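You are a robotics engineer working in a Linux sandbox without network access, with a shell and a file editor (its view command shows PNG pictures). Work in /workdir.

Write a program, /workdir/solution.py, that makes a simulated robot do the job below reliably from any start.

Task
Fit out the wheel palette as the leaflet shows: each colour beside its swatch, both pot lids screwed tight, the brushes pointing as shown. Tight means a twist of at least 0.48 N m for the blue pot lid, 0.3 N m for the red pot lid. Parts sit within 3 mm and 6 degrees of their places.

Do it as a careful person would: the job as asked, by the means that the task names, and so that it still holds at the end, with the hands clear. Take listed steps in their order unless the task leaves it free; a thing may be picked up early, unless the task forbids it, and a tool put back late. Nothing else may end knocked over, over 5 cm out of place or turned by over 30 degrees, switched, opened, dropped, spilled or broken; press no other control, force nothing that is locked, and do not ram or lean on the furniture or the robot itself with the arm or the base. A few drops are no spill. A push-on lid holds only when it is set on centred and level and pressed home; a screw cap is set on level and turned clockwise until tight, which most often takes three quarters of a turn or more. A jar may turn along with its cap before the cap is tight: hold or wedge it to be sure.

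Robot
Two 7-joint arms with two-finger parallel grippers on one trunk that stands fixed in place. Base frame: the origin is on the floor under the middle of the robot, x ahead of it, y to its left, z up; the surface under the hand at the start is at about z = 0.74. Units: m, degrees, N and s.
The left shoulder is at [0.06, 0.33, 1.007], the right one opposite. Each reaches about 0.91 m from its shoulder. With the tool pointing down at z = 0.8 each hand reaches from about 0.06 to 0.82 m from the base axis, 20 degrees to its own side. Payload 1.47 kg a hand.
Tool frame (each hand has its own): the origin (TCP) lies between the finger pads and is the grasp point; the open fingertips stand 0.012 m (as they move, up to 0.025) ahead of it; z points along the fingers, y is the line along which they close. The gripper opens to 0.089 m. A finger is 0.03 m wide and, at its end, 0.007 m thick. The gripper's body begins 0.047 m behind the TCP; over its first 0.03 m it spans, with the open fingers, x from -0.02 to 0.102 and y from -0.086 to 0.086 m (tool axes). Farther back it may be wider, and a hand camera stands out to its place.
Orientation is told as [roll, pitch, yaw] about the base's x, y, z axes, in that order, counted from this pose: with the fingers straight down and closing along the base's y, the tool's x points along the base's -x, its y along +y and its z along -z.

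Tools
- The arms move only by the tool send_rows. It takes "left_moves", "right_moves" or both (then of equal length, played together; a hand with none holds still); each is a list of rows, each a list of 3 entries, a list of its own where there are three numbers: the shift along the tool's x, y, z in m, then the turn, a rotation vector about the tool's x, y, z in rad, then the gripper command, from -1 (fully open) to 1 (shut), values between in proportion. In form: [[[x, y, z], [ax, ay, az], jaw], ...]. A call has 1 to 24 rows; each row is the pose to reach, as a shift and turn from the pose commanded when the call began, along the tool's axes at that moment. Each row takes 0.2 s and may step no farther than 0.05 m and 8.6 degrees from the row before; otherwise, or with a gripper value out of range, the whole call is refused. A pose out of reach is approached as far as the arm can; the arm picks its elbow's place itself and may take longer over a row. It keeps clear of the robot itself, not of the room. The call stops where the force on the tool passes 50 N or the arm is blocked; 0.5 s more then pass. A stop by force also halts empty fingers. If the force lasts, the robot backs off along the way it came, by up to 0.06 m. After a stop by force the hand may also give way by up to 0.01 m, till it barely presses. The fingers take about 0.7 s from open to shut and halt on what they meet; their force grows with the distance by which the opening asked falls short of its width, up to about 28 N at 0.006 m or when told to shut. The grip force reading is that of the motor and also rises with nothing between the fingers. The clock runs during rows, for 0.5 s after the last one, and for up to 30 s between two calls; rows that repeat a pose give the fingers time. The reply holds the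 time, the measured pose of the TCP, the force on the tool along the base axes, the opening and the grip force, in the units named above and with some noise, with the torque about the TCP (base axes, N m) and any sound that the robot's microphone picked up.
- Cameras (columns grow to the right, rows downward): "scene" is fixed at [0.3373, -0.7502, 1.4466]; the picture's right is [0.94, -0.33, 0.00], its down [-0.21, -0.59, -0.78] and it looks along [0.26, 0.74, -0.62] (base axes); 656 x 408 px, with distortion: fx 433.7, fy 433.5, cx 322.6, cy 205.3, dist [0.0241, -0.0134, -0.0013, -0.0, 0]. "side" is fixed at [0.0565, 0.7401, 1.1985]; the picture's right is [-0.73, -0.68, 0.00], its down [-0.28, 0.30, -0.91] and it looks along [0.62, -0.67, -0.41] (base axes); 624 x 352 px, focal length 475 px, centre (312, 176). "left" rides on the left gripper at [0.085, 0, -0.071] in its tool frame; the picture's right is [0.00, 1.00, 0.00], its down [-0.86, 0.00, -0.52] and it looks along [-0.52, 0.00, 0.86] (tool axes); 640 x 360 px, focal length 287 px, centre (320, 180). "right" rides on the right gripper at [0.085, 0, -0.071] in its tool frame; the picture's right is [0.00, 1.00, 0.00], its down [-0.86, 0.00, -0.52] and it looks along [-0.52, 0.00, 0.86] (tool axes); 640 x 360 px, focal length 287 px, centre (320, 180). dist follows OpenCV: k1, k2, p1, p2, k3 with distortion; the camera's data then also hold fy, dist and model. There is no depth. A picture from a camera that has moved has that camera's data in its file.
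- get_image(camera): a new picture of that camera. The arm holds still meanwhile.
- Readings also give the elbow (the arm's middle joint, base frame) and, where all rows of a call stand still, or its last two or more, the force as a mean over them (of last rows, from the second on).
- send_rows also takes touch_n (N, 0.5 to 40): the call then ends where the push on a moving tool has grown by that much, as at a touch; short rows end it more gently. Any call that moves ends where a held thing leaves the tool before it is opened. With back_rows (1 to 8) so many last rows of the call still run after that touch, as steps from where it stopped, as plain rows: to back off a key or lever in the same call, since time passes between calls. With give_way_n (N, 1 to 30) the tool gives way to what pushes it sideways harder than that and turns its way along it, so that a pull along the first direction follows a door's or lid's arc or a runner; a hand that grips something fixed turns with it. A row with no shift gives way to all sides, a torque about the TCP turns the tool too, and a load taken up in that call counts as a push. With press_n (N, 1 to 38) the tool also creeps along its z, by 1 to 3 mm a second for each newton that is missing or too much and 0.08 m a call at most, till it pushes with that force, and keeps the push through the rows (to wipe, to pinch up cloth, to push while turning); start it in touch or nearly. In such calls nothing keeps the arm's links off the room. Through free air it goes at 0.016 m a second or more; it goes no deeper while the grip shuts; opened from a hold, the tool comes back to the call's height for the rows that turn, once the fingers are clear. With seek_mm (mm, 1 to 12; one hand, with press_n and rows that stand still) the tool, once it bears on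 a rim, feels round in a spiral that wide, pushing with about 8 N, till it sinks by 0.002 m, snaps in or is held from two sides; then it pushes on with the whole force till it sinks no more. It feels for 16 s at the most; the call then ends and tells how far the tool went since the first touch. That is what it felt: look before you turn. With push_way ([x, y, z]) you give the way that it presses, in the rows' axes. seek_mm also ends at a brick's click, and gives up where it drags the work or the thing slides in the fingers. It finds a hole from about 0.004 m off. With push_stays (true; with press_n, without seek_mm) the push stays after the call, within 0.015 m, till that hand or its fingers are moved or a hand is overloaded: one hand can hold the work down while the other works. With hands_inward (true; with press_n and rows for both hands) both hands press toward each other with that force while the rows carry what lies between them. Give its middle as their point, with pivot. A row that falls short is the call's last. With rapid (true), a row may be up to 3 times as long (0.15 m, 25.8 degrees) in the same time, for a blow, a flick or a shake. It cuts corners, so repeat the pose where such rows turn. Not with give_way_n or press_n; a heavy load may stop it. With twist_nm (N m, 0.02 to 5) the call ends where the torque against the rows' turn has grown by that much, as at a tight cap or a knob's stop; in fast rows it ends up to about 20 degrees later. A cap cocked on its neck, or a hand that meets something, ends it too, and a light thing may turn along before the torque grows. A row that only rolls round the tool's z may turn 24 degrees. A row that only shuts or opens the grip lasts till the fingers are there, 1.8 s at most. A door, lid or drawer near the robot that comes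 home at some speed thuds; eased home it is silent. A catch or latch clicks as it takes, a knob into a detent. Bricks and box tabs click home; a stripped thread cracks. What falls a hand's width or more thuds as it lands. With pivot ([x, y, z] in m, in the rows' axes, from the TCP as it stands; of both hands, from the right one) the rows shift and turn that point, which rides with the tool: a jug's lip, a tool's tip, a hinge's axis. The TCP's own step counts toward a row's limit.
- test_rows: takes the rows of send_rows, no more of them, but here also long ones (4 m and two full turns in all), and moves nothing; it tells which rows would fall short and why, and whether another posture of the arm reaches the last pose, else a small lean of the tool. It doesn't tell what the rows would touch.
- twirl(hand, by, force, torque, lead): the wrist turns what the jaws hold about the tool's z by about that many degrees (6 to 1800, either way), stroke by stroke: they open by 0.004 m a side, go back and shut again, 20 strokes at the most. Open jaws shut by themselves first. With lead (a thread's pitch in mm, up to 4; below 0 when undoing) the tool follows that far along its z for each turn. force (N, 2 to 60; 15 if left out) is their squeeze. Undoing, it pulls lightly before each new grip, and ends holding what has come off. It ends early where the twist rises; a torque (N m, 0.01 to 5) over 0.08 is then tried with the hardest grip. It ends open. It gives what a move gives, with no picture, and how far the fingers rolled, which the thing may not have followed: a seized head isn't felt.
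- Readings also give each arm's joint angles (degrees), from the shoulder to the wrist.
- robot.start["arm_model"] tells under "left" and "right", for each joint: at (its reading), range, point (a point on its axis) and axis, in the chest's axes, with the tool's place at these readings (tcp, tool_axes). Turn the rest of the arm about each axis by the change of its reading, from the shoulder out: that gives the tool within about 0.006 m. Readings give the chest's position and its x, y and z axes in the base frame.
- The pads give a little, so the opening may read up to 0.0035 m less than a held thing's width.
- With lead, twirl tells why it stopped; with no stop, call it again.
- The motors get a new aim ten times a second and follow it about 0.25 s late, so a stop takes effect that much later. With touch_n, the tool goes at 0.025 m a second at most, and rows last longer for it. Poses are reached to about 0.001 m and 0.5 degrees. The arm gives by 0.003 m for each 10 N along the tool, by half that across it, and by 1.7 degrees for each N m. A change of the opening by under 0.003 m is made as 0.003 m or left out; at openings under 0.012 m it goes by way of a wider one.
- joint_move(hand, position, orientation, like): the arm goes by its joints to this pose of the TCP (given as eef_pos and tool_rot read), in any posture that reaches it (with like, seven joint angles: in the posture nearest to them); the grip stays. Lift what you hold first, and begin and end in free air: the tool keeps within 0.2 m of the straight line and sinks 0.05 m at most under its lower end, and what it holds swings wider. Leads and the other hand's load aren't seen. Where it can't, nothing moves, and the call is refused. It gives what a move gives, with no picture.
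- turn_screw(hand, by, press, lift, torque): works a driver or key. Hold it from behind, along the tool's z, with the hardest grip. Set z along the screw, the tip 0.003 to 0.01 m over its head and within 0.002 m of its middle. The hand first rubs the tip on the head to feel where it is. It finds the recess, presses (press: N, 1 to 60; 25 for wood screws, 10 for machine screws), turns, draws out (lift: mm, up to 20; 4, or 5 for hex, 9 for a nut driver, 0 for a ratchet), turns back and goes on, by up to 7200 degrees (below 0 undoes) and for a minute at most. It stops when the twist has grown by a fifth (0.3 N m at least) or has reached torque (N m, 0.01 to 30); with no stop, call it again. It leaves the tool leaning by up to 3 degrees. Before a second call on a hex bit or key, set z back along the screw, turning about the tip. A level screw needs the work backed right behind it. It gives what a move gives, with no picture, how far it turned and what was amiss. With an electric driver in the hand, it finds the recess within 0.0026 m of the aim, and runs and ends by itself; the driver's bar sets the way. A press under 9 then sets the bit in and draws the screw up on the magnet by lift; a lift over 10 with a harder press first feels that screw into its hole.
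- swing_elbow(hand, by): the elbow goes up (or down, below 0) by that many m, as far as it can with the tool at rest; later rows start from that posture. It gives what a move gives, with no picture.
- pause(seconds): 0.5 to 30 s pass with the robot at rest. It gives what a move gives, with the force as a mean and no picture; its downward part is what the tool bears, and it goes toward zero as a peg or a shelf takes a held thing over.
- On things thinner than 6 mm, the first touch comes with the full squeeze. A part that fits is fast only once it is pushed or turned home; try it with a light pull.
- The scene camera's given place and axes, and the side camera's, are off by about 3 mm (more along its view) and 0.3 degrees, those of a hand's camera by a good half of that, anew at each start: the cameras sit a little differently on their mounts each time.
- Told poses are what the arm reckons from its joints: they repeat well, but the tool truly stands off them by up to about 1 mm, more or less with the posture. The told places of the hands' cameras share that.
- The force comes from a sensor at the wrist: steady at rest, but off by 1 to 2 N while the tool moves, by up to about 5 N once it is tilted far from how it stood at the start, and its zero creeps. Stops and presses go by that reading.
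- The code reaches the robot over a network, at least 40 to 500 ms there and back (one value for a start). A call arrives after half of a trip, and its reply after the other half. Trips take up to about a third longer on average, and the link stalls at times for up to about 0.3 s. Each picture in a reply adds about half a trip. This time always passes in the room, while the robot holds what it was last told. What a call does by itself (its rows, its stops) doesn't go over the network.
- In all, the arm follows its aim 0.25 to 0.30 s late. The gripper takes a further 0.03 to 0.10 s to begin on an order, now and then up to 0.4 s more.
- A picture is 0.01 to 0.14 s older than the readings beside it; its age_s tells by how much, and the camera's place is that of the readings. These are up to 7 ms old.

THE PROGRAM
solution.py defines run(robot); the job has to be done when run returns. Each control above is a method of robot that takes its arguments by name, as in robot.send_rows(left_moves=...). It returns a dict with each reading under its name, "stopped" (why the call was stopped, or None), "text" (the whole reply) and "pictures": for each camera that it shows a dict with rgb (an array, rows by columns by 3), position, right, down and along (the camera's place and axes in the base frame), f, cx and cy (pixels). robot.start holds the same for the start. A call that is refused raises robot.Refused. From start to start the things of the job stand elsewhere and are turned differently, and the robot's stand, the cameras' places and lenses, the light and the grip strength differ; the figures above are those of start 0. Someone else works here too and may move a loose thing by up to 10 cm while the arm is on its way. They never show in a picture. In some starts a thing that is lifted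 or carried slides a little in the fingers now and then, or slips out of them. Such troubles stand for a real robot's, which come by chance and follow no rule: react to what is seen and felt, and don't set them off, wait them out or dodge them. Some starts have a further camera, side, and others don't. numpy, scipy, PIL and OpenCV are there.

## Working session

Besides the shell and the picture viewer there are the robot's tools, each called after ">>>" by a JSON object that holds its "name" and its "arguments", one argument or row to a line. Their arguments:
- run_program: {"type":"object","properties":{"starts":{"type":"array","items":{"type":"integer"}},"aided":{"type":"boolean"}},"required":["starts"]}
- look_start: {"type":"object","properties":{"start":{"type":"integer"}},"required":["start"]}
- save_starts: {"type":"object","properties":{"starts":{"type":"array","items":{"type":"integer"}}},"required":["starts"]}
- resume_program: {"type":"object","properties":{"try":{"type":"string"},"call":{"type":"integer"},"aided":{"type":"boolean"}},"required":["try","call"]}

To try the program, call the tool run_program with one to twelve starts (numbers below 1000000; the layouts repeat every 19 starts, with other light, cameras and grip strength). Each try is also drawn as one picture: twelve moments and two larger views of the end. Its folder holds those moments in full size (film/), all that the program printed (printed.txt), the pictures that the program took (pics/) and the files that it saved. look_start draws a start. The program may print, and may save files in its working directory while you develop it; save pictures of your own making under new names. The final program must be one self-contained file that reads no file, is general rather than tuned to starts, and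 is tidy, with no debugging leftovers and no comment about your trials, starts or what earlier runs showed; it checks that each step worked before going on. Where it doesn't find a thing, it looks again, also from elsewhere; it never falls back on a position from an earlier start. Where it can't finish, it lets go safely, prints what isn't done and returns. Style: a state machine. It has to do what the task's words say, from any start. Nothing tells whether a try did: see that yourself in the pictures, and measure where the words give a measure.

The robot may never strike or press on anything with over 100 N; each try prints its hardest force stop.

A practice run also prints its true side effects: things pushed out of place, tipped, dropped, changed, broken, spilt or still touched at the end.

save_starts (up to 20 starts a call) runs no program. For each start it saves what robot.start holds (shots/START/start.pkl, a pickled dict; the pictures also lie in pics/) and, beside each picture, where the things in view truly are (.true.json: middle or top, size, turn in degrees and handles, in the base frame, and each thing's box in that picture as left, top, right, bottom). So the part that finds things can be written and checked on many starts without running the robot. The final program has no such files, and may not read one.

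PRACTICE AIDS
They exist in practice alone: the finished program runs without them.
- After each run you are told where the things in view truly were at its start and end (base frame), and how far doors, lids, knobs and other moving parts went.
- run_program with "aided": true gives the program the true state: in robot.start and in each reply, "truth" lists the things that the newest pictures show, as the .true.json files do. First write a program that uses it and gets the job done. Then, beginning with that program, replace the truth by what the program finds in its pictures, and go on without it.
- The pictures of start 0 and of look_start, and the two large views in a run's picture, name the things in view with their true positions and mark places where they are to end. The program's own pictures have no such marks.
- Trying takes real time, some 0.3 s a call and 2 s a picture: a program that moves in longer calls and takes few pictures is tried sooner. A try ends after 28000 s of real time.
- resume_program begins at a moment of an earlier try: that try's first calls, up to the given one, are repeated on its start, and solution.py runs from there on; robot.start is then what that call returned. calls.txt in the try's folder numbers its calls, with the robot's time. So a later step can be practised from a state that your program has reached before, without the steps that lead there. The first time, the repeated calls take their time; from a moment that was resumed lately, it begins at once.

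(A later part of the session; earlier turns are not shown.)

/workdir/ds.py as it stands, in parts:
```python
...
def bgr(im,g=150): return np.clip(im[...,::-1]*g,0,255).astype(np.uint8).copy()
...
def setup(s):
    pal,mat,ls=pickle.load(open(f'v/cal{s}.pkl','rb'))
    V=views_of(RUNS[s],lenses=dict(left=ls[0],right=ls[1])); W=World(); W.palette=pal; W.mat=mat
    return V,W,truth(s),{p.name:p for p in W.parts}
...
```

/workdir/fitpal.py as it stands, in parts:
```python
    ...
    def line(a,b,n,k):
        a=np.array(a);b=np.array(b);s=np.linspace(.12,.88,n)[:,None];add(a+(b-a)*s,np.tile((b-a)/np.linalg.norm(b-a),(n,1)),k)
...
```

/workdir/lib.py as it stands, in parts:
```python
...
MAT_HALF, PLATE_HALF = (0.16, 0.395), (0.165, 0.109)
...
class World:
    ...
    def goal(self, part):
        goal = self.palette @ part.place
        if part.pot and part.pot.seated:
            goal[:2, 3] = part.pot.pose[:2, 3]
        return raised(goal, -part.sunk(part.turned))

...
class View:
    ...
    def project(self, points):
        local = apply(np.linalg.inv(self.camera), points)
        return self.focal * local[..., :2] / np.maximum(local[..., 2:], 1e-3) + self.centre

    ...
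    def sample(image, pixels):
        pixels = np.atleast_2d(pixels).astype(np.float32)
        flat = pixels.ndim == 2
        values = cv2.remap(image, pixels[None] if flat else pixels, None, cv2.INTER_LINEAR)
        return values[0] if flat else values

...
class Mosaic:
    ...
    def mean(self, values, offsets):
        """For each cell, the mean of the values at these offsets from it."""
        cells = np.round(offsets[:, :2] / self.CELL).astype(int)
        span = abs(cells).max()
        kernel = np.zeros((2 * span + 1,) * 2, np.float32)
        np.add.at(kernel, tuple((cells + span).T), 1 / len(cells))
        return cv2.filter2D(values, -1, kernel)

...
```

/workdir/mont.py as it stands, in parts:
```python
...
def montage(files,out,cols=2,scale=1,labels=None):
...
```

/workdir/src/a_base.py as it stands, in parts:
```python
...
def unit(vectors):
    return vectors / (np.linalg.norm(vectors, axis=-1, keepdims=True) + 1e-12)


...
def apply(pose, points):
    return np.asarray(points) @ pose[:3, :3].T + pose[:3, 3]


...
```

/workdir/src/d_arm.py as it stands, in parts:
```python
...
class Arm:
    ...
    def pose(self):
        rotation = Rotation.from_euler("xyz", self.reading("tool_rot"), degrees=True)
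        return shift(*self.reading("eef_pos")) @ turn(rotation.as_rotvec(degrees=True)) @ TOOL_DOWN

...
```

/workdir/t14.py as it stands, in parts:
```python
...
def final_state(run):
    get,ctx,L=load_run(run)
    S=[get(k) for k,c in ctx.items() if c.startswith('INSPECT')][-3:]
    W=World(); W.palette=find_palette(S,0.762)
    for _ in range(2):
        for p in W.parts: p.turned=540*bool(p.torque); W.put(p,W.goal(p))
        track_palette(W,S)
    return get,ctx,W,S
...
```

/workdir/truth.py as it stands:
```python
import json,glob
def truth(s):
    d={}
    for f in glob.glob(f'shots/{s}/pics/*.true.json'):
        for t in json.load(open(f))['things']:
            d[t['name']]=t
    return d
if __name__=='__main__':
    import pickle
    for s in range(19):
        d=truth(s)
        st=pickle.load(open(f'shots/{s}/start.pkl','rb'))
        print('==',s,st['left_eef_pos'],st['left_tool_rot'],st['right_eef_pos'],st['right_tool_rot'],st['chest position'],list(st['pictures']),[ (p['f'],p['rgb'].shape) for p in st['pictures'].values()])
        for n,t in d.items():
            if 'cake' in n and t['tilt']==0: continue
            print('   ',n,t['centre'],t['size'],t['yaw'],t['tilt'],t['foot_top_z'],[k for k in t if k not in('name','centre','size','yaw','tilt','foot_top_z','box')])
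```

```bash
cd /workdir && cat src/f_job.py
```

```text
# ---------------------------------------------------------------------------- the job

TOUCH, LIGHT_TOUCH = 5.0, 3.0   # N, at which a descent ends
MOST_ATTEMPTS = 12              # for each part
NUDGE = 0.0008                  # how far a part that bears on a rim is moved before the next descent
NUDGE_TURNS = (0.0, 0.0, 0.0, 1.2, -1.2)
THREAD_FRICTION = 0.04          # N m of the twist that don't tighten a lid
TWIST_MARGIN = 0.09             # N m over the least twist that counts as tight
BEARING_TWIST = 0.1             # N m, from which a lid counts as bearing on its pot
LONGEST_TURN = 840.0            # a lid that is still loose after this hasn't caught its thread


class State(enum.Enum):
    FIND_PALETTE = "find_palette"
    SURVEY = "survey"
    CHOOSE = "choose"
    SEARCH = "search"
    PLAN = "plan"
    APPROACH = "approach"
    GRASP = "grasp"
    CARRY = "carry"
    ALIGN = "align"
    SEAT = "seat"
    SET_ASIDE = "set_aside"
    RELEASE = "release"
    CHECK = "check"
    REACH_LID = "reach_lid"
    TURN_LID = "turn_lid"
    INSPECT = "inspect"
    FINISH = "finish"
    DONE = "done"


class Job:
    """The state machine: each state is a method that gives the next state."""

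    def __init__(self, robot):
        self.arms = Arm(robot, "left"), Arm(robot, "right")
        self.arm = self.arms[0]       # the arm at work; the other one is parked
        self.world = World()
        self.part = None              # the part in work
        self.transfer = self.stroke = None
        self.held = None              # the part's pose in the tool's frame while it is held
        self.wobble = LOCKED          # how unsure its tilt in the fingers is
        self.views = []
        self.inspections = 0

    # Motions

    def travel(self, goal, opening=None):
        """Go up, and on to the goal or, if that is low, to a safe height over it."""
        arm = self.arm
        relief = self.world.relief()
        points = [gripper_points(width, 0.0) for width in (arm.width, opening or arm.width)]
        if self.held is not None:
            points.append(apply(self.held, self.part.shape.hull))

        def lift(poses):
            return lift_for(poses, np.vstack(points), relief, self.world.table)

        end = raised(goal, lift([goal]))
        if not np.allclose(arm.aim[:2], goal[:2], atol=0.003):
            if lift([arm.aim]) > 0.001 and not arm.move(raised(arm.aim, lift([arm.aim]))):
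                return False
            arm.opening = opening or arm.opening
            extra = lift(arm.path(end, 0.012))
            if extra > 0.002 and not (arm.move(raised(arm.aim, extra)) and arm.move(raised(end, extra))):
                return False
        arrived = arm.settle_at(end)
        if opening and opening != arm.opening:
            arm.set_opening(opening)
        return arrived

    def park(self):
        for _ in range(3):
            if self.travel(self.arm.compose((0.3, 0.6 * self.arm.sign, 1.0), 45)):
                break

    def use(self, arm):
        if arm is not self.arm:
            self.park()
            self.arm = arm

    def look_from(self, pose):
        self.travel(pose, FULL_OPENING if self.held is None else None)
        return self.arm.look()

    def look_around(self, point, rolls, height):
        point = np.append(point[:2], self.world.table + MAT_THICKNESS)
        return [self.look_from(self.arm.viewpoint(point, roll, self.world.table + height)) for roll in rolls]

    def sweep(self):
        """Pictures of the palette and of the table on both sides of it, by both hands."""
        centre, views = self.world.palette[:3, 3], []
        for arm in sorted(self.arms, key=lambda arm: arm is not self.arm):
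            self.use(arm)
            views += self.look_around(centre, (250, 140, 35), 0.155)
            for ahead, aside, roll in ((-0.18, 0.2, 50), (-0.15, 0.4, 50), (0.04, 0.38, 90), (0.04, 0.24, 90)):
                views += self.look_around(centre + (ahead, arm.sign * aside, 0.0), (roll,), 0.22)
        return views

    def feel_rim(self, point):
        """Press a little on the part; gives the level way from this point to where it bears."""
        arm = self.arm
        arm.follow([arm.aim] * 3)
        before = arm.load(point)
        arm.follow([raised(arm.aim, -0.0013)] * 4)
        force, torque = arm.load(point) - before
        note('   rim', np.round(force, 1), np.round(np.cross(force, torque) / dot(force, force) * 1e3))  # dbg
        return np.cross(force, torque) * (1, 1, 0) / max(dot(force, force), 4.0)

    # Tests

    def whole_table(self):
        centre = self.world.mat[:2, 3]
        return centre - (0.36, 0.52), centre + (0.24, 0.52)

    def holds(self):
        return abs(self.arm.width - self.part.shape.grip_width) < 0.004

    def height_over(self, pose):
        return self.arm.pose[2, 3] - pose[2, 3]

    def palette_gone(self, views):
        wheel = apply(self.world.palette, HUB + circle(0.05, count=12))
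        showing = [view for view in views if view.shows(wheel).mean() > 0.7]
        return bool(showing) and not track_palette(self.world, showing)

    def lost(self):
        """The part is no longer in the fingers; it is looked for under the hand."""
        note('LOST', self.part.name)  # dbg
        self.part.pose, self.held = self.arm.pose @ self.held, None
        self.arm.set_opening(self.part.shape.grip_width + PLACE_PLAY)
        return State.SEARCH

    # States

    def find_palette(self):
        """Look down on the table from one place after another until the palette shows."""
        world, views = self.world, []
        for arm in self.arms[::-1] if self.held is None else (self.arm,):
            self.use(arm)
            for x, y, roll in ((0.46, 0.08, 35), (0.52, -0.05, 80), (0.5, 0.25, 60), (0.38, 0.05, 80)):
                views.append(self.look_from(arm.compose((x, arm.sign * y, world.table + 0.23), roll)))
                pose = find_palette(views, world.table + MAT_THICKNESS + PLATE_THICKNESS)
                if pose is not None:
                    world.move_palette(pose)
                    self.views = views
                    return State.SURVEY if world.mat is None else State.CHOOSE if self.held is None else State.CARRY
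        return State.FINISH

    def survey(self):
        """Set the cameras right on the palette, then find the mat and all parts."""
        world, views = self.world, self.views + self.sweep()
        world.palette, quality = calibrate(world.palette, views, world.relief())
        world.mat = find_mat(views, world.table + MAT_THICKNESS, world.relief())
        note('calibrated', round(quality, 2), np.round(world.palette[:3, 3], 4), round(bearing(world.palette[:3, 0]), 2))  # dbg
        update_parts(world, views, *self.whole_table(), on_plate=False)
        return State.CHOOSE

    def choose(self):
        """Take up the next part of the earliest step, from the far side of the palette to the near."""
        waiting = [part for part in self.world.parts
                   if not part.done and part.attempts < MOST_ATTEMPTS and (part.pot is None or part.pot.done)]
        if not waiting:
            return State.INSPECT
        self.part = part = min(waiting, key=lambda part: (part.step, part.attempts // 6, -self.world.goal(part)[0, 3]))
        part.attempts += 1
        return State.SEARCH if part.pose is None else State.REACH_LID if part.seated else State.PLAN

    def search(self):
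        """Look again around the part's last pose, and failing that over the whole table."""
        world, part = self.world, self.part
        if part.pose is not None:
            centre = part.middle
            views = self.look_around(centre, (50, 150), 0.18)
            if not part.seated:
                part.pose = None
            if self.palette_gone(views):
                return State.FIND_PALETTE
            update_parts(world, views, centre[:2] - 0.17, centre[:2] + 0.17, on_plate=True)
        if part.pose is None:
            views = self.sweep()
            if self.palette_gone(views):
                return State.FIND_PALETTE
            update_parts(world, views, *self.whole_table(), on_plate=True)
        if part.pose is None:
            part.attempts += MOST_ATTEMPTS // 3
        return State.CHOOSE

    def plan(self):
        self.transfer = plan_part(sorted(self.arms, key=lambda arm: arm is not self.arm), self.world, self.part)
        return State.APPROACH if self.transfer else State.SEARCH

    def approach(self):
        """Hover over the part, see that it is still there and aim the grasp anew."""
        world, part, transfer = self.world, self.part, self.transfer
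        self.use(transfer.arm)
        self.travel(transfer.pick, part.shape.grip_width + PICK_PLAY)
        view, relief = self.arm.look(), world.relief(without=part)
        pose = sight(world, part, part.pose, [view])
        if pose is None:
            return State.SEARCH
        views = [view] + part.views[:3]
        part.pose, part.views = match_part(part, pose, views, relief, world.relief(bare=True))[0], views
        check_truth(self, 'sighted')  # dbg
        self.transfer = plan_transfer([self.arm], part.shape, part.pose, transfer.goal, relief)
        if self.transfer is None:
            return State.CHOOSE
        self.transfer.final = transfer.final
        note('   plan', self.arm.side, int(transfer.final), round(self.transfer.cost, 1), [round(angle_between(p[:3, 2], -UP)) for p in (self.transfer.pick, self.transfer.place)])  # dbg
        return State.GRASP

    def grasp(self):
        arm, part, pick = self.arm, self.part, self.transfer.pick
        if not self.travel(pick, part.shape.grip_width + PICK_PLAY):
            return State.CHOOSE
        arm.move(pick, 0.02, touch_n=TOUCH)
        if self.height_over(pick) > 0.002:
            return State.SEARCH
        arm.set_opening(0.0)
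        if not self.holds():
            arm.set_opening(part.shape.grip_width + PICK_PLAY)
            return State.SEARCH
        lag = (arm.pose - pick)[:3, 3]
        self.held = np.linalg.inv(shift(*lag - pick[:3, 1] * dot(lag, pick[:3, 1])) @ pick) @ part.pose
        self.wobble = 3.0 if tilt_of(part.shape, part.pose) > 3 else LOCKED
        self.world.put(part, None)
        return State.CARRY

    def carry(self):
        arrived = self.travel(self.transfer.place)
        if not self.holds():
            return self.lost()
        return State.ALIGN if arrived else State.SET_ASIDE

    def align(self):
        """See in one picture how the part lies in the fingers and where its seat is."""
        world, part, arm, transfer = self.world, self.part, self.arm, self.transfer
        view = arm.look()
        pose = fit_held(part.shape, view.tool @ self.held, view, self.wobble)
        self.held = np.linalg.inv(view.tool) @ pose
        check_truth(self, 'held', pose)  # dbg
        if transfer.final:
            for solid in part.shape.solids:
                view.mask(apply(pose, solid))
            if not track_palette(world, [view], part.place[:3, 3] * (1, 1, 0), 0.06):
                part.attempts += 1
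                return State.FIND_PALETTE if part.attempts < MOST_ATTEMPTS else State.SET_ASIDE
            transfer.goal = world.goal(part)
        place = place_for(arm, part.shape, self.held, transfer.goal, world.relief())
        if place is None:
            return State.SET_ASIDE
        transfer.place = place
        near = np.hypot(*(place - arm.aim)[:2, 3]) < 0.015 and np.linalg.norm(difference(arm.aim, place)[1]) < 8
        part.attempts += not near
        return State.SEAT if near or part.attempts > MOST_ATTEMPTS else State.CARRY

    def seat(self):
        """Lower the part until it bears; while that is on the rim, lift it, nudge it and try again."""
        arm, part, transfer = self.arm, self.part, self.transfer
        depth, play = (part.depth, 0.4 * part.depth) if transfer.final else (0.0, 0.008)
        foot, offset = transfer.goal[:3, 3] + depth * UP, np.zeros(3)
        self.travel(transfer.place)
        for count, spin in enumerate(NUDGE_TURNS):
            place = shift(*offset) @ about(foot, turn(UP * spin * bool(part.shape.foot))) @ transfer.place
            if arm.settle_at(raised(place, depth + 0.002), touch_n=TOUCH):
                arm.move(raised(place, -0.006), 0.0008, touch_n=LIGHT_TOUCH)
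            gap = self.height_over(place)
            note('   gap', round(gap * 1e3, 1), np.round(offset[:2] * 1e3, 1))  # dbg
            if not self.holds():
                return self.lost()
            if gap < play:
                return State.RELEASE
            if gap > depth + 0.002:
                break
            side = self.feel_rim(foot)
            if part.shape.lying or np.linalg.norm(side) < 0.4 * part.shape.radius:
                side = heading(np.float64(137.5 * (count + part.attempts)))
            offset += NUDGE * unit(side) * (1 if part.shape.hollow else -1)
            arm.move(raised(arm.aim, 0.003))
        part.attempts, self.wobble = part.attempts + 1, 3.0
        return State.SET_ASIDE if part.attempts % 3 == 0 or part.attempts > MOST_ATTEMPTS else State.CARRY

    def set_aside(self):
        """Aim for a free spot, from which the part can be taken anew."""
        world, part, arm = self.world, self.part, self.arm
        relief, now = world.relief(), arm.aim @ self.held
        spots = free_spots(world, part, relief, (now[:3, 3],))
        part.attempts += not self.transfer.final
        for spot in spots[part.attempts % 2:] if part.attempts < MOST_ATTEMPTS + 3 else ():
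            place = place_for(arm, part.shape, self.held, spot, relief)
            if place is not None:
                self.transfer = Transfer(arm, None, place, spot, 0.0, False)
                return State.CARRY
        spot = spots[0] if spots else now
        spot = resting(part.shape, shift(*(spot - now)[:2, 3]) @ now, relief.height(spot[:3, 3]))
        self.travel(spot @ np.linalg.inv(self.held))
        arm.move(raised(spot @ np.linalg.inv(self.held), -0.005), 0.004, touch_n=TOUCH)
        self.transfer = Transfer(arm, None, arm.aim, spot, 0.0, False)
        return State.RELEASE

    def release(self):
        self.arm.set_opening(self.part.shape.grip_width + PLACE_PLAY)
        self.held = None
        self.world.put(self.part, self.transfer.goal)
        return State.CHECK if self.transfer.final else State.CHOOSE

    def check(self):
        """See from above that the part sits in its place."""
        world, part = self.world, self.part
        view = self.look_from(self.arm.aim)
        track_palette(world, [view], part.place[:3, 3] * (1, 1, 0), 0.06)
        pose = sight(world, part, world.goal(part), [view])
        if pose is None:
            return State.SEARCH
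        world.put(part, pose, [view])
        check_truth(self, 'placed')  # dbg
        return State.CHOOSE

    def reach_lid(self):
        """Bring the open fingers round a lid that lies on its pot."""
        lid = self.part
        self.stroke = plan_stroke(sorted(self.arms, key=lambda arm: arm is not self.arm), lid, self.world.relief(without=lid))
        if self.stroke is None:
            return State.SEARCH
        self.use(self.stroke.arm)
        start = self.stroke.pose(lid.pose, 0.0)
        if not self.travel(start, LID.grip_width + PICK_PLAY):
            return State.CHOOSE
        self.arm.move(start, 0.02, touch_n=TOUCH)
        return State.TURN_LID if self.height_over(start) < 0.002 else State.SEARCH

    def turn_lid(self):
        """One clockwise stroke: steadily while the lid runs freely, then in steps up to the twist asked for."""
        arm, lid, stroke = self.arm, self.part, self.stroke
        before, axis, angle, bears, stalls = lid.turned, lid.pose[:3, 3], 0.0, False, 0

        def turn_to(*angles, **options):
            sunk = [lid.sunk(before + each) - lid.sunk(before) for each in angles]
            return arm.follow([raised(stroke.pose(lid.pose, a), -down) for a, down in zip(angles, sunk)], **options)

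        turn_to(0.0, 0.0, 0.0)
        zero = arm.load(axis)
        arm.set_opening(0.0)
        if not self.holds():
            arm.set_opening(LID.grip_width + PICK_PLAY)
            return State.SEARCH
        while angle < stroke.span - 2 + 12 * bears and lid.twist < lid.torque + TWIST_MARGIN and stalls < 4:
            if bears:
                turn_to(*[angle + 2.0] * 4)
                twist = (arm.load(axis) - zero)[1, 2] - THREAD_FRICTION
                bears, stalls = twist > BEARING_TWIST / 2, stalls + 1 if twist < lid.twist + 0.02 else 0
                lid.twist = max(lid.twist, twist)
                note('   twist', round(before + angle), round(twist, 2))  # dbg
            else:
                bears = not turn_to(*np.arange(angle + 2, stroke.span + 1, 3.0), twist_nm=BEARING_TWIST)
            angle = -rotation_of(arm.aim @ np.linalg.inv(stroke.pose(lid.pose, 0.0)))[2]
        cocked = bears and before + angle < 120
        if cocked:
            turn_to(*np.linspace(angle, 0.0, int(angle / 4) + 2))
        arm.set_opening(LID.grip_width + PICK_PLAY)
        lid.turned = before + angle
        note('   stroke', round(lid.turned), round(lid.twist, 2))  # dbg
        if cocked or (lid.turned > LONGEST_TURN and lid.twist < BEARING_TWIST):
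            lid.seated, lid.turned, lid.twist = False, 0.0, 0.0
            return State.CHOOSE
        lid.pose = raised(lid.pose, lid.sunk(before) - lid.sunk(lid.turned))
        if lid.twist >= lid.torque + TWIST_MARGIN or stalls >= 4:
            return State.CHECK
        arm.follow([stroke.pose(lid.pose, each) for each in np.linspace(angle, 0.0, int(angle / 7.5) + 2)[1:]])
        return State.TURN_LID

    def inspect(self):
        """Look the whole palette over once more; what has left its place is taken up again."""
        world = self.world
        self.inspections += 1
        views = self.look_around(world.palette[:3, 3], (40, 130, 220), 0.2)
        if self.palette_gone(views):
            return State.FIND_PALETTE if self.inspections < 3 else State.FINISH
        update_parts(world, views, world.palette[:2, 3] - 0.22, world.palette[:2, 3] + 0.22, on_plate=True)
        unfinished = any(not part.done and part.attempts < MOST_ATTEMPTS for part in world.parts)
        return State.CHOOSE if unfinished and self.inspections < 3 else State.FINISH

    def finish(self):
        if self.held is not None:
            self.part.attempts = max(self.part.attempts, MOST_ATTEMPTS)
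            return State.SET_ASIDE
        self.park()
        missing = [part.name for part in self.world.parts if not part.done]
        print("Not done: " + ", ".join(missing) if missing else "The palette is fitted out.")
        return State.DONE


def run(robot):
    job, state = Job(robot), State.FIND_PALETTE
    prepare(job)  # dbg
    while state is not State.DONE:
        note(state.name, job.part.name if job.part else '')  # dbg
        state = getattr(job, state.value)()
```

```bash
cd /workdir && cat src/z_dbg.py build.py ed.py an.py tr.sh t14.py ds.py; ls runs | tail -30
```

```text
import pickle as _pickle
_LOG = open('trace.txt', 'w')
_REC = []


def trace(arm, batch, options):
    r = arm.reply
    s = arm.side
    miss, tw = difference(batch[-1], arm.pose)
    st, bend, roll = arm.posture(arm.pose)
    j = r[s + '_joint angles']
    extra = {k: v for k, v in r.items() if not (k.startswith(('left', 'right', 'chest', 'stopped')) or k in ('text', 'time_s', 'pictures', 'truth'))}
    print(f"  {r['time_s']:7.1f} {s[0]} n{len(batch)} {r[s+'_eef_pos']} {r[s+'_tool_rot']} miss {np.round((arm.pose-batch[-1])[:3,3]*1e3,1)} {np.linalg.norm(tw):.1f} F{r[s+'_ft_force']} M{r[s+'_moment']} w{r[s+'_width']} {r[s+'_finger_force']} st{st:.3f} j6 {j[5]}/{bend:.0f} j7 {j[6]}/{roll-180:.0f} j5 {j[4]}",
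          options or '', (r['stopped'] or '')[:150], extra or '', file=_LOG, flush=True)


def record(arm, picture, reply):
    T = reply.get('truth') or []
    _TRUTH.clear()
    _TRUTH.update({t['name']: t for t in (T['things'] if isinstance(T, dict) else T)})
    _REC.append(dict(side=arm.side, pose=arm.pose, width=arm.width, truth=dict(_TRUTH), mount=arm.lens.mount.copy(), cam={k: v for k, v in picture.items() if k != 'rgb'}))
    print('  picture', len(_REC) - 1, arm.side, file=_LOG, flush=True)
    _pickle.dump(_REC, open('views.pkl', 'wb'))


def note(*a):
    print(*a, file=_LOG, flush=True)


_TRUTH = {}
_NAME = {'tape roll': 'masking tape roll', 'blue pot': 'blue water pot', 'red pot': 'red water pot'}


def prepare(job):
    pass


def check_truth(job, tag, pose=None):
    part = job.part
    pose = part.pose if pose is None else pose
    t = _TRUTH.get(_NAME.get(part.name, part.name.replace('cake', 'colour cake')))
    if t and pose is not None:
        note('   TRUTH', np.round((apply(pose, part.shape.middle) - t['centre']) * 1e3, 1), 't', round(tilt_of(part.shape, pose)), t['tilt'], *(('yaw', round(bearing(pose[:3, 0]) % 90, 1), round(t['yaw'] % 90, 1)) if part.shape.foot else ()))
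import sys,glob,re
final='--final' in sys.argv
extra=[a for a in sys.argv[1:] if not a.startswith('--')]
files=sorted(glob.glob('/workdir/src/[a-y]_*.py'))
txt=''.join(open(f).read() for f in files)
if final:
    txt=''.join(l for l in txt.splitlines(True) if not l.rstrip().endswith('# dbg'))
else:
    open('/workdir/lib.py','w').write(txt+'\n\ndef trace(*a): pass\ndef record(*a): pass\ndef check_truth(*a): pass\ndef note(*a):\n    if VERBOSE: print(*a)\nVERBOSE=[]\n')
    txt+=open('/workdir/src/z_dbg.py').read()
for e in extra: txt+='\n'+open(e).read()
if '--lib' not in sys.argv: open('/workdir/solution.py','w').write(txt.rstrip()+'\n')
compile(txt,'s','exec'); print(len(txt.splitlines()),'lines')
def sub(path, old, new, count=1):
    s=open(path).read()
    assert s.count(old)>=1, (path, old)
    assert count!=1 or s.count(old)==1, (path, old, s.count(old))
    open(path,'w').write(s.replace(old,new))
def between(path, start, end, new):
    s=open(path).read()
    a=s.index(start); b=s.index(end,a) if end else len(s)
    open(path,'w').write(s[:a]+new+s[b:])
A,B,C,D,P,F=['/workdir/src/'+n for n in ('a_base.py','b_kit.py','c_vision.py','d_arm.py','e_plan.py','f_job.py')]
"""Short report of what was unusual in runs."""
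import sys,re,glob,collections
def report(run):
    L=[l.rstrip() for l in open(run+'/trace.txt')]
    st=collections.OrderedDict(); part=None; cur=None; out=[]
    for l in L:
        if l[:1].isupper():
            s,_,part=l.partition(' '); cur=s
            if s in('SEARCH','SET_ASIDE','LOST','FIND_PALETTE','INSPECT','PLAN','REACH_LID','ALIGN'): st.setdefault(part,[]).append({'SEARCH':'SEARCH','SET_ASIDE':'ASIDE','LOST':'LOST','FIND_PALETTE':'FINDPAL','INSPECT':'I','PLAN':'P','REACH_LID':'R','ALIGN':'a'}[s])
        m=re.match(r'\s+gap (\S+)',l)
        if m: st.setdefault(part,[]).append(m.group(1))
        m=re.match(r'\s+plan (\w)\w+ (\d) (\S+)',l)
        if m and (m.group(2)=='0' or float(m.group(3))>6): st[part].append(f"{'via' if m.group(2)=='0' else 'c'}{m.group(3)}")
        m=re.match(r'\s+stroke (\S+) (\S+)',l)
        if m and float(m.group(2))>0: st[part].append(f'T{m.group(1)}:{m.group(2)}')
        if cur=='INSPECT' and l.strip().startswith('found'): out.append('insp:'+re.sub(r'array|np\.\w+|[ ()\[\]]+',' ',l).strip())
    for p,ev in st.items():
        if p and not(len(ev)==3 and ev[:2]==['P','a'] and abs(float(ev[2]))<1.6): out.append(p.replace(' cake','')+':'+' '.join(ev))
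    F=[float(x) for l in L for x in re.findall(r' w0\.04[67]\d* (\S+)',l)]
    nf=[l.split('found ')[1].replace(' None','') for l in L[:next((i for i,l in enumerate(L) if l.startswith('CHOOSE')),0)] if 'found' in l and 'None' in l]
    pr=open(run+'/printed.txt').read().strip()[-150:]
    print(run.split('/')[-1],f'grip {max(F or [0]):.0f}',('unseen '+','.join(nf)) if nf else '','|',' | '.join(out),'||',pr)
for a in sys.argv[1:]:
    for r in sorted(glob.glob(f'runs/{a}*'),key=lambda r:int(r.split('start')[1].split('_')[0])): report(r)
#!/bin/bash
grep -v '^ *[0-9.]* [lr] n\|picture\|  seed\|flat' $1/trace.txt | sed 's/np.float64//g; s/array//g; s/np\.//g; s/  */ /g; s/[][(),]//g; s/ 0\./ ./g; s/-0\./-./g; s/  */ /g; s/palette/pal/' | cut -c1-200 | tr '\n' '|' | sed 's/|\([A-Z]\)/\n\1/g' | grep -v '^\(CHOOSE\|PLAN\|RELEASE\|GRASP\|CARRY\)[a-z ]*$' | cut -c1-${2:-330}
from ds import *
import lib,sys
from functools import partial
def plate(eye): return box_edges(PLATE_HALF,-PLATE_THICKNESS,0.0,eye,spacing=0.004)
def final_state(run):
    get,ctx,L=load_run(run)
    S=[get(k) for k,c in ctx.items() if c.startswith('INSPECT')][-3:]
    W=World(); W.palette=find_palette(S,0.762)
    for _ in range(2):
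        for p in W.parts: p.turned=540*bool(p.torque); W.put(p,W.goal(p))
        track_palette(W,S)
    return get,ctx,W,S
if __name__=='__main__':
  for run in sorted(glob.glob(f'runs/{sys.argv[1]}*')):
    get,ctx,W,S=final_state(run); out=[]
    for p in W.parts:
        if p.shape.lying:
            f,q=fit_part(BRUSH,p.pose,S,W.relief(without=p),(0.01,0.01,0.005,3,3,3),(6,5)+FINE)
            d=np.linalg.inv(W.palette)@f
            out.append(f"{p.name} q{q:.2f} uvz {np.round((d[:3,3]-p.place[:3,3])*1e3,1)} ang {angle_between(d[:3,2],p.place[:3,2]):.1f}")
    G={}
    for v in S:
        pose,_=fit(palette_edges,W.palette,[v],W.relief(),on_level(0.001,0.1),(3,2,1.5))
        e=v.outline(plate,pose,W.relief()); P,g,o,d=v.match(e,pose,3); gl=-dot(g,np.cross(UP,e[:,3:6])@pose[:3,:3].T)
        for key,m,dd in zip(zip(np.round(e[:,2],3),np.round(abs(e[:,3]))),o/gl*1e3,d):
            if dd>0.6: G.setdefault(str([float(x) for x in key]),[]).append(m)
    print(run,*out,{k:(len(x),round(float(np.median(x)),2)) for k,x in G.items()},sep='\n   ')
import pickle,glob,cv2,numpy as np
from lib import *
from truth import truth
np.set_printoptions(precision=4,suppress=True,linewidth=200)
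RUNS={int(r.split('start')[1]):r for r in glob.glob('runs/01[01]_start*')}
def views_of(run,idx=None,lenses=None):
    rec=pickle.load(open(run+'/views.pkl','rb'))
    f=sorted([x for x in glob.glob(run+'/pics/*.png') if '/000_' not in x],key=lambda x:int(x.split('/')[-1].split('_')[0]))
    lenses=lenses or {'left':Lens(),'right':Lens()}
    out=[]
    for k in (range(len(rec)) if idx is None else idx):
        r=rec[k]; p=dict(r['cam'],rgb=cv2.imread(f[k])[:,:,::-1].copy())
        v=View(p,lenses[r['side']],r['pose'],r['width']); v.k=k; v.side=r['side']; out.append(v)
    return out
def bgr(im,g=150): return np.clip(im[...,::-1]*g,0,255).astype(np.uint8).copy()
def yaw(p): return np.degrees(np.arctan2(p[1,0],p[0,0]))
def overlay(v,shape,pose,relief,size=110,zoom=3,g=170):
    c=v.project(apply(pose,shape.middle))
    im=cv2.getRectSubPix(bgr(v.image,g),(size,size),tuple(map(float,c))); im=cv2.resize(im,None,fx=zoom,fy=zoom,interpolation=cv2.INTER_CUBIC)
    e=v.outline(shape.edges,pose,relief,shape.contains)
    for q in v.project(apply(pose,e[:,:3])):
        q=(q-c+(size-1)/2+0.5)*zoom-0.5; cv2.circle(im,tuple(np.round(q*8).astype(int)),8,(0,255,0),-1,cv2.LINE_AA,3)
    return im
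def setup(s):
    pal,mat,ls=pickle.load(open(f'v/cal{s}.pkl','rb'))
    V=views_of(RUNS[s],lenses=dict(left=ls[0],right=ls[1])); W=World(); W.palette=pal; W.mat=mat
    return V,W,truth(s),{p.name:p for p in W.parts}
import re
def load_run(run):
    """lazy views with the mounts of the run"""
    rec=pickle.load(open(run+'/views.pkl','rb'))
    f=sorted([x for x in glob.glob(run+'/pics/*.png') if '/000_' not in x],key=lambda x:int(x.split('/')[-1].split('_')[0]))
    lenses={'left':Lens(),'right':Lens()}
    for r in rec: lenses[r['side']].mount=r['mount']
    def get(k):
        r=rec[k]; p=dict(r['cam'],rgb=cv2.imread(f[k])[:,:,::-1].copy())
        v=View(p,lenses[r['side']],r['pose'],r['width']); v.k=k; v.side=r['side']; v.truth=r.get('truth'); v.file=f[k]; v.width=r['width']; return v
    for side in lenses:
        get([k for k,r in enumerate(rec) if r['side']==side][0])
    ctx={}; st=''
    for l in open(run+'/trace.txt'):
        if l[:1].isupper(): st=l.strip()
        m=re.match(r'\s+picture (\d+)',l)
        if m: ctx[int(m.group(1))]=st
    return get,ctx,lenses
002_start0
003_start0
004_start0
005_start0
006_start0
009_start0
010_start2
010_start8
011_start0
011_start11
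011_start12
011_start13
011_start16
011_start17
011_start20
011_start23
011_start28
011_start44
012_start0
012_start3
013_start11
013_start16
013_start3
013_start8
```

View /workdir/start0/pics/000_scene.png

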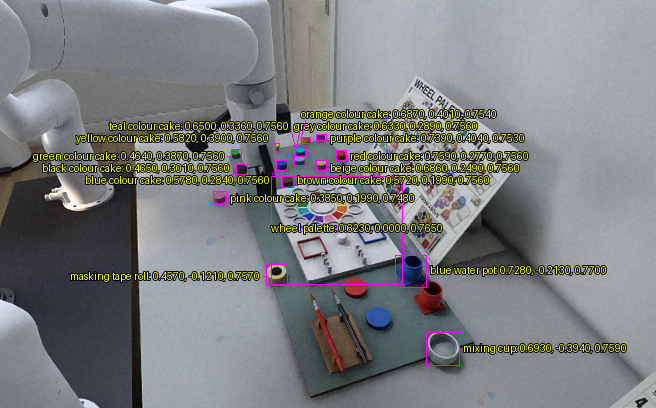

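```bash
cd /workdir && ls v | head -80; cat mont.py; ls shots/3 shots/3/pics; ls runs/013_start11 runs/013_start11/film; ls runs/013_start11/pics | wc -l
```

```text
a.png
b.png
c.png
cal0.pkl
cal11.pkl
cal12.pkl
cal13.pkl
cal16.pkl
cal17.pkl
cal2.pkl
cal20.pkl
cal23.pkl
cal28.pkl
cal44.pkl
cal8.pkl
m.png
o.txt
world0.pkl
world11.pkl
world12.pkl
world13.pkl
world16.pkl
world17.pkl
world2.pkl
world20.pkl
world23.pkl
world28.pkl
world44.pkl
world8.pkl
import sys,cv2,numpy as np
def montage(files,out,cols=2,scale=1,labels=None):
    ims=[cv2.imread(f) if isinstance(f,str) else f for f in files]
    ims=[cv2.resize(i,None,fx=scale,fy=scale,interpolation=cv2.INTER_CUBIC) for i in ims]
    h=max(i.shape[0] for i in ims);w=max(i.shape[1] for i in ims)
    rows=(len(ims)+cols-1)//cols
    M=np.zeros((rows*h,cols*w,3),np.uint8)
    for k,i in enumerate(ims):
        i=i.copy()
        cv2.putText(i,str(labels[k] if labels else k),(5,18),0,0.6,(0,255,255),2)
        M[k//cols*h:k//cols*h+i.shape[0],k%cols*w:k%cols*w+i.shape[1]]=i
    cv2.imwrite(out,M)
shots/3:
pics
start.pkl

shots/3/pics:
000_left.json
000_left.png
000_left.true.json
000_right.json
000_right.png
000_right.true.json
000_scene.json
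000_scene.png
000_scene.true.json
000_side.json
000_side.png
000_side.true.json
runs/013_start11:
calls.txt
film
film.png
pics
printed.txt
solution.py
trace.txt
views.pkl

runs/013_start11/film:
00_0s.png
01_38s.png
02_83s.png
03_106s.png
04_151s.png
05_212s.png
06_297s.png
07_410s.png
08_569s.png
09_670s.png
10_784s.png
11_878s.png
178
```

```bash
cd /workdir && export OMP_NUM_THREADS=1 OPENBLAS_NUM_THREADS=1 && cat > t15.py <<'E'
from ds import *
from mont import montage
# rectify the leaflet from hand camera pictures of the survey
ims=[];lab=[]
for s in (0,2,8,11,12,13,16,17,20,23,28,44):
    V,W,T,P=setup(s)
    us=np.arange(0.23,-0.23,-0.0008); vs=np.arange(0.33,0,-0.0008)
    U,Vv=np.meshgrid(us,vs)
    pts=np.stack([MAT_HALF[0]+0.03+Vv*np.sin(np.radians(28)),U,Vv*np.cos(np.radians(28))-0.008],-1)
    pts=apply(W.mat,pts)
    best=max(V,key=lambda v:(v.sample(v.clear,v.project(pts[::8,::8]))).mean())
    ims.append(bgr(best.sample(best.image,best.project(pts)),170)); lab.append(s)
montage(ims,'v/m.png',cols=3,labels=lab)
E
python t15.py
```

```text
(no output)
```

View /workdir/v/m.png

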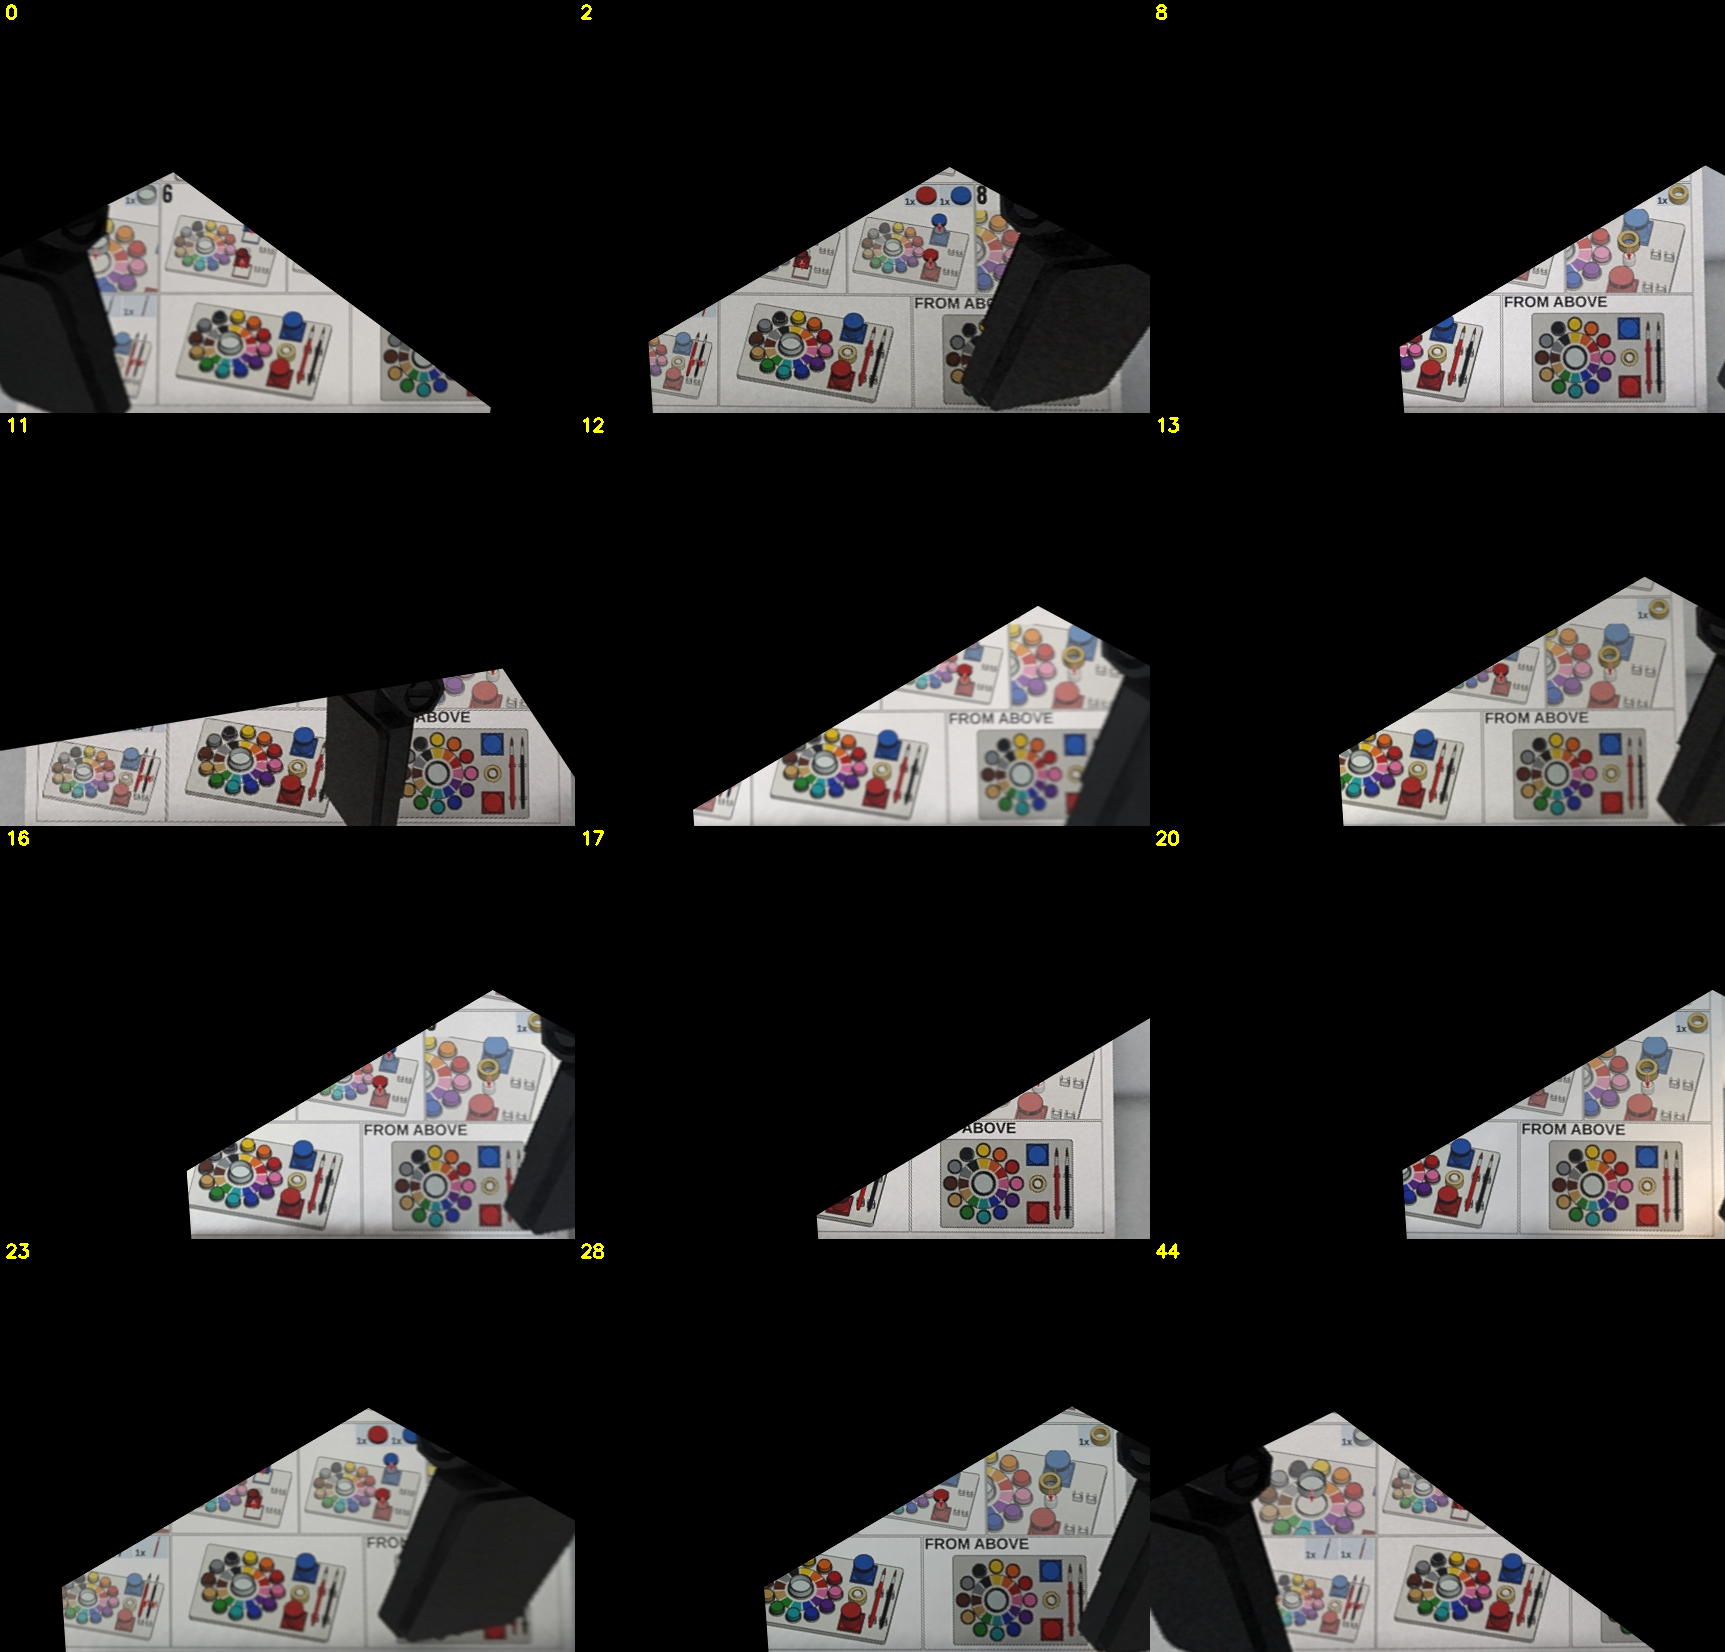

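```bash
cd /workdir && export OMP_NUM_THREADS=1 OPENBLAS_NUM_THREADS=1 && cat > t16.py <<'E'
from t14 import *
from mont import montage
def strip(v,pose,half=0.022,cell=0.00016):
    # picture along a brush axis, in the plane through the axis facing the eye
    zs=np.arange(-0.105,0.105,cell); xs=np.arange(-half,half,cell)
    ax=pose[:3,2]; side=unit(np.cross(ax,v.eye-pose[:3,3]))
    P=pose[:3,3]+zs[None,:,None]*ax+xs[:,None,None]*side
    im=bgr(cv2.remap(v.image,v.project(P).astype(np.float32),None,cv2.INTER_CUBIC),150)
    for z in (-0.09,-0.06,0.02,0.045,0.0685,0.09):
        x=int((z+0.105)/cell); cv2.line(im,(x,0),(x,14),(0,255,0),1); cv2.line(im,(x,im.shape[0]-14),(x,im.shape[0]),(0,255,0),1)
    return im
if __name__=='__main__':
  ims=[];lab=[]
  for run in sys.argv[1:]:
    get,ctx,W,S=final_state(run)
    for p in W.parts:
        if p.shape.lying:
            for v in S:
                ims.append(strip(v,W.goal(p),0.011)); lab.append(f'{run[-2:]} {v.k}')
  montage(ims,'v/m.png',cols=1,labels=lab)
E
python t16.py runs/013_start11 runs/013_start3
```

```text
(no output)
```

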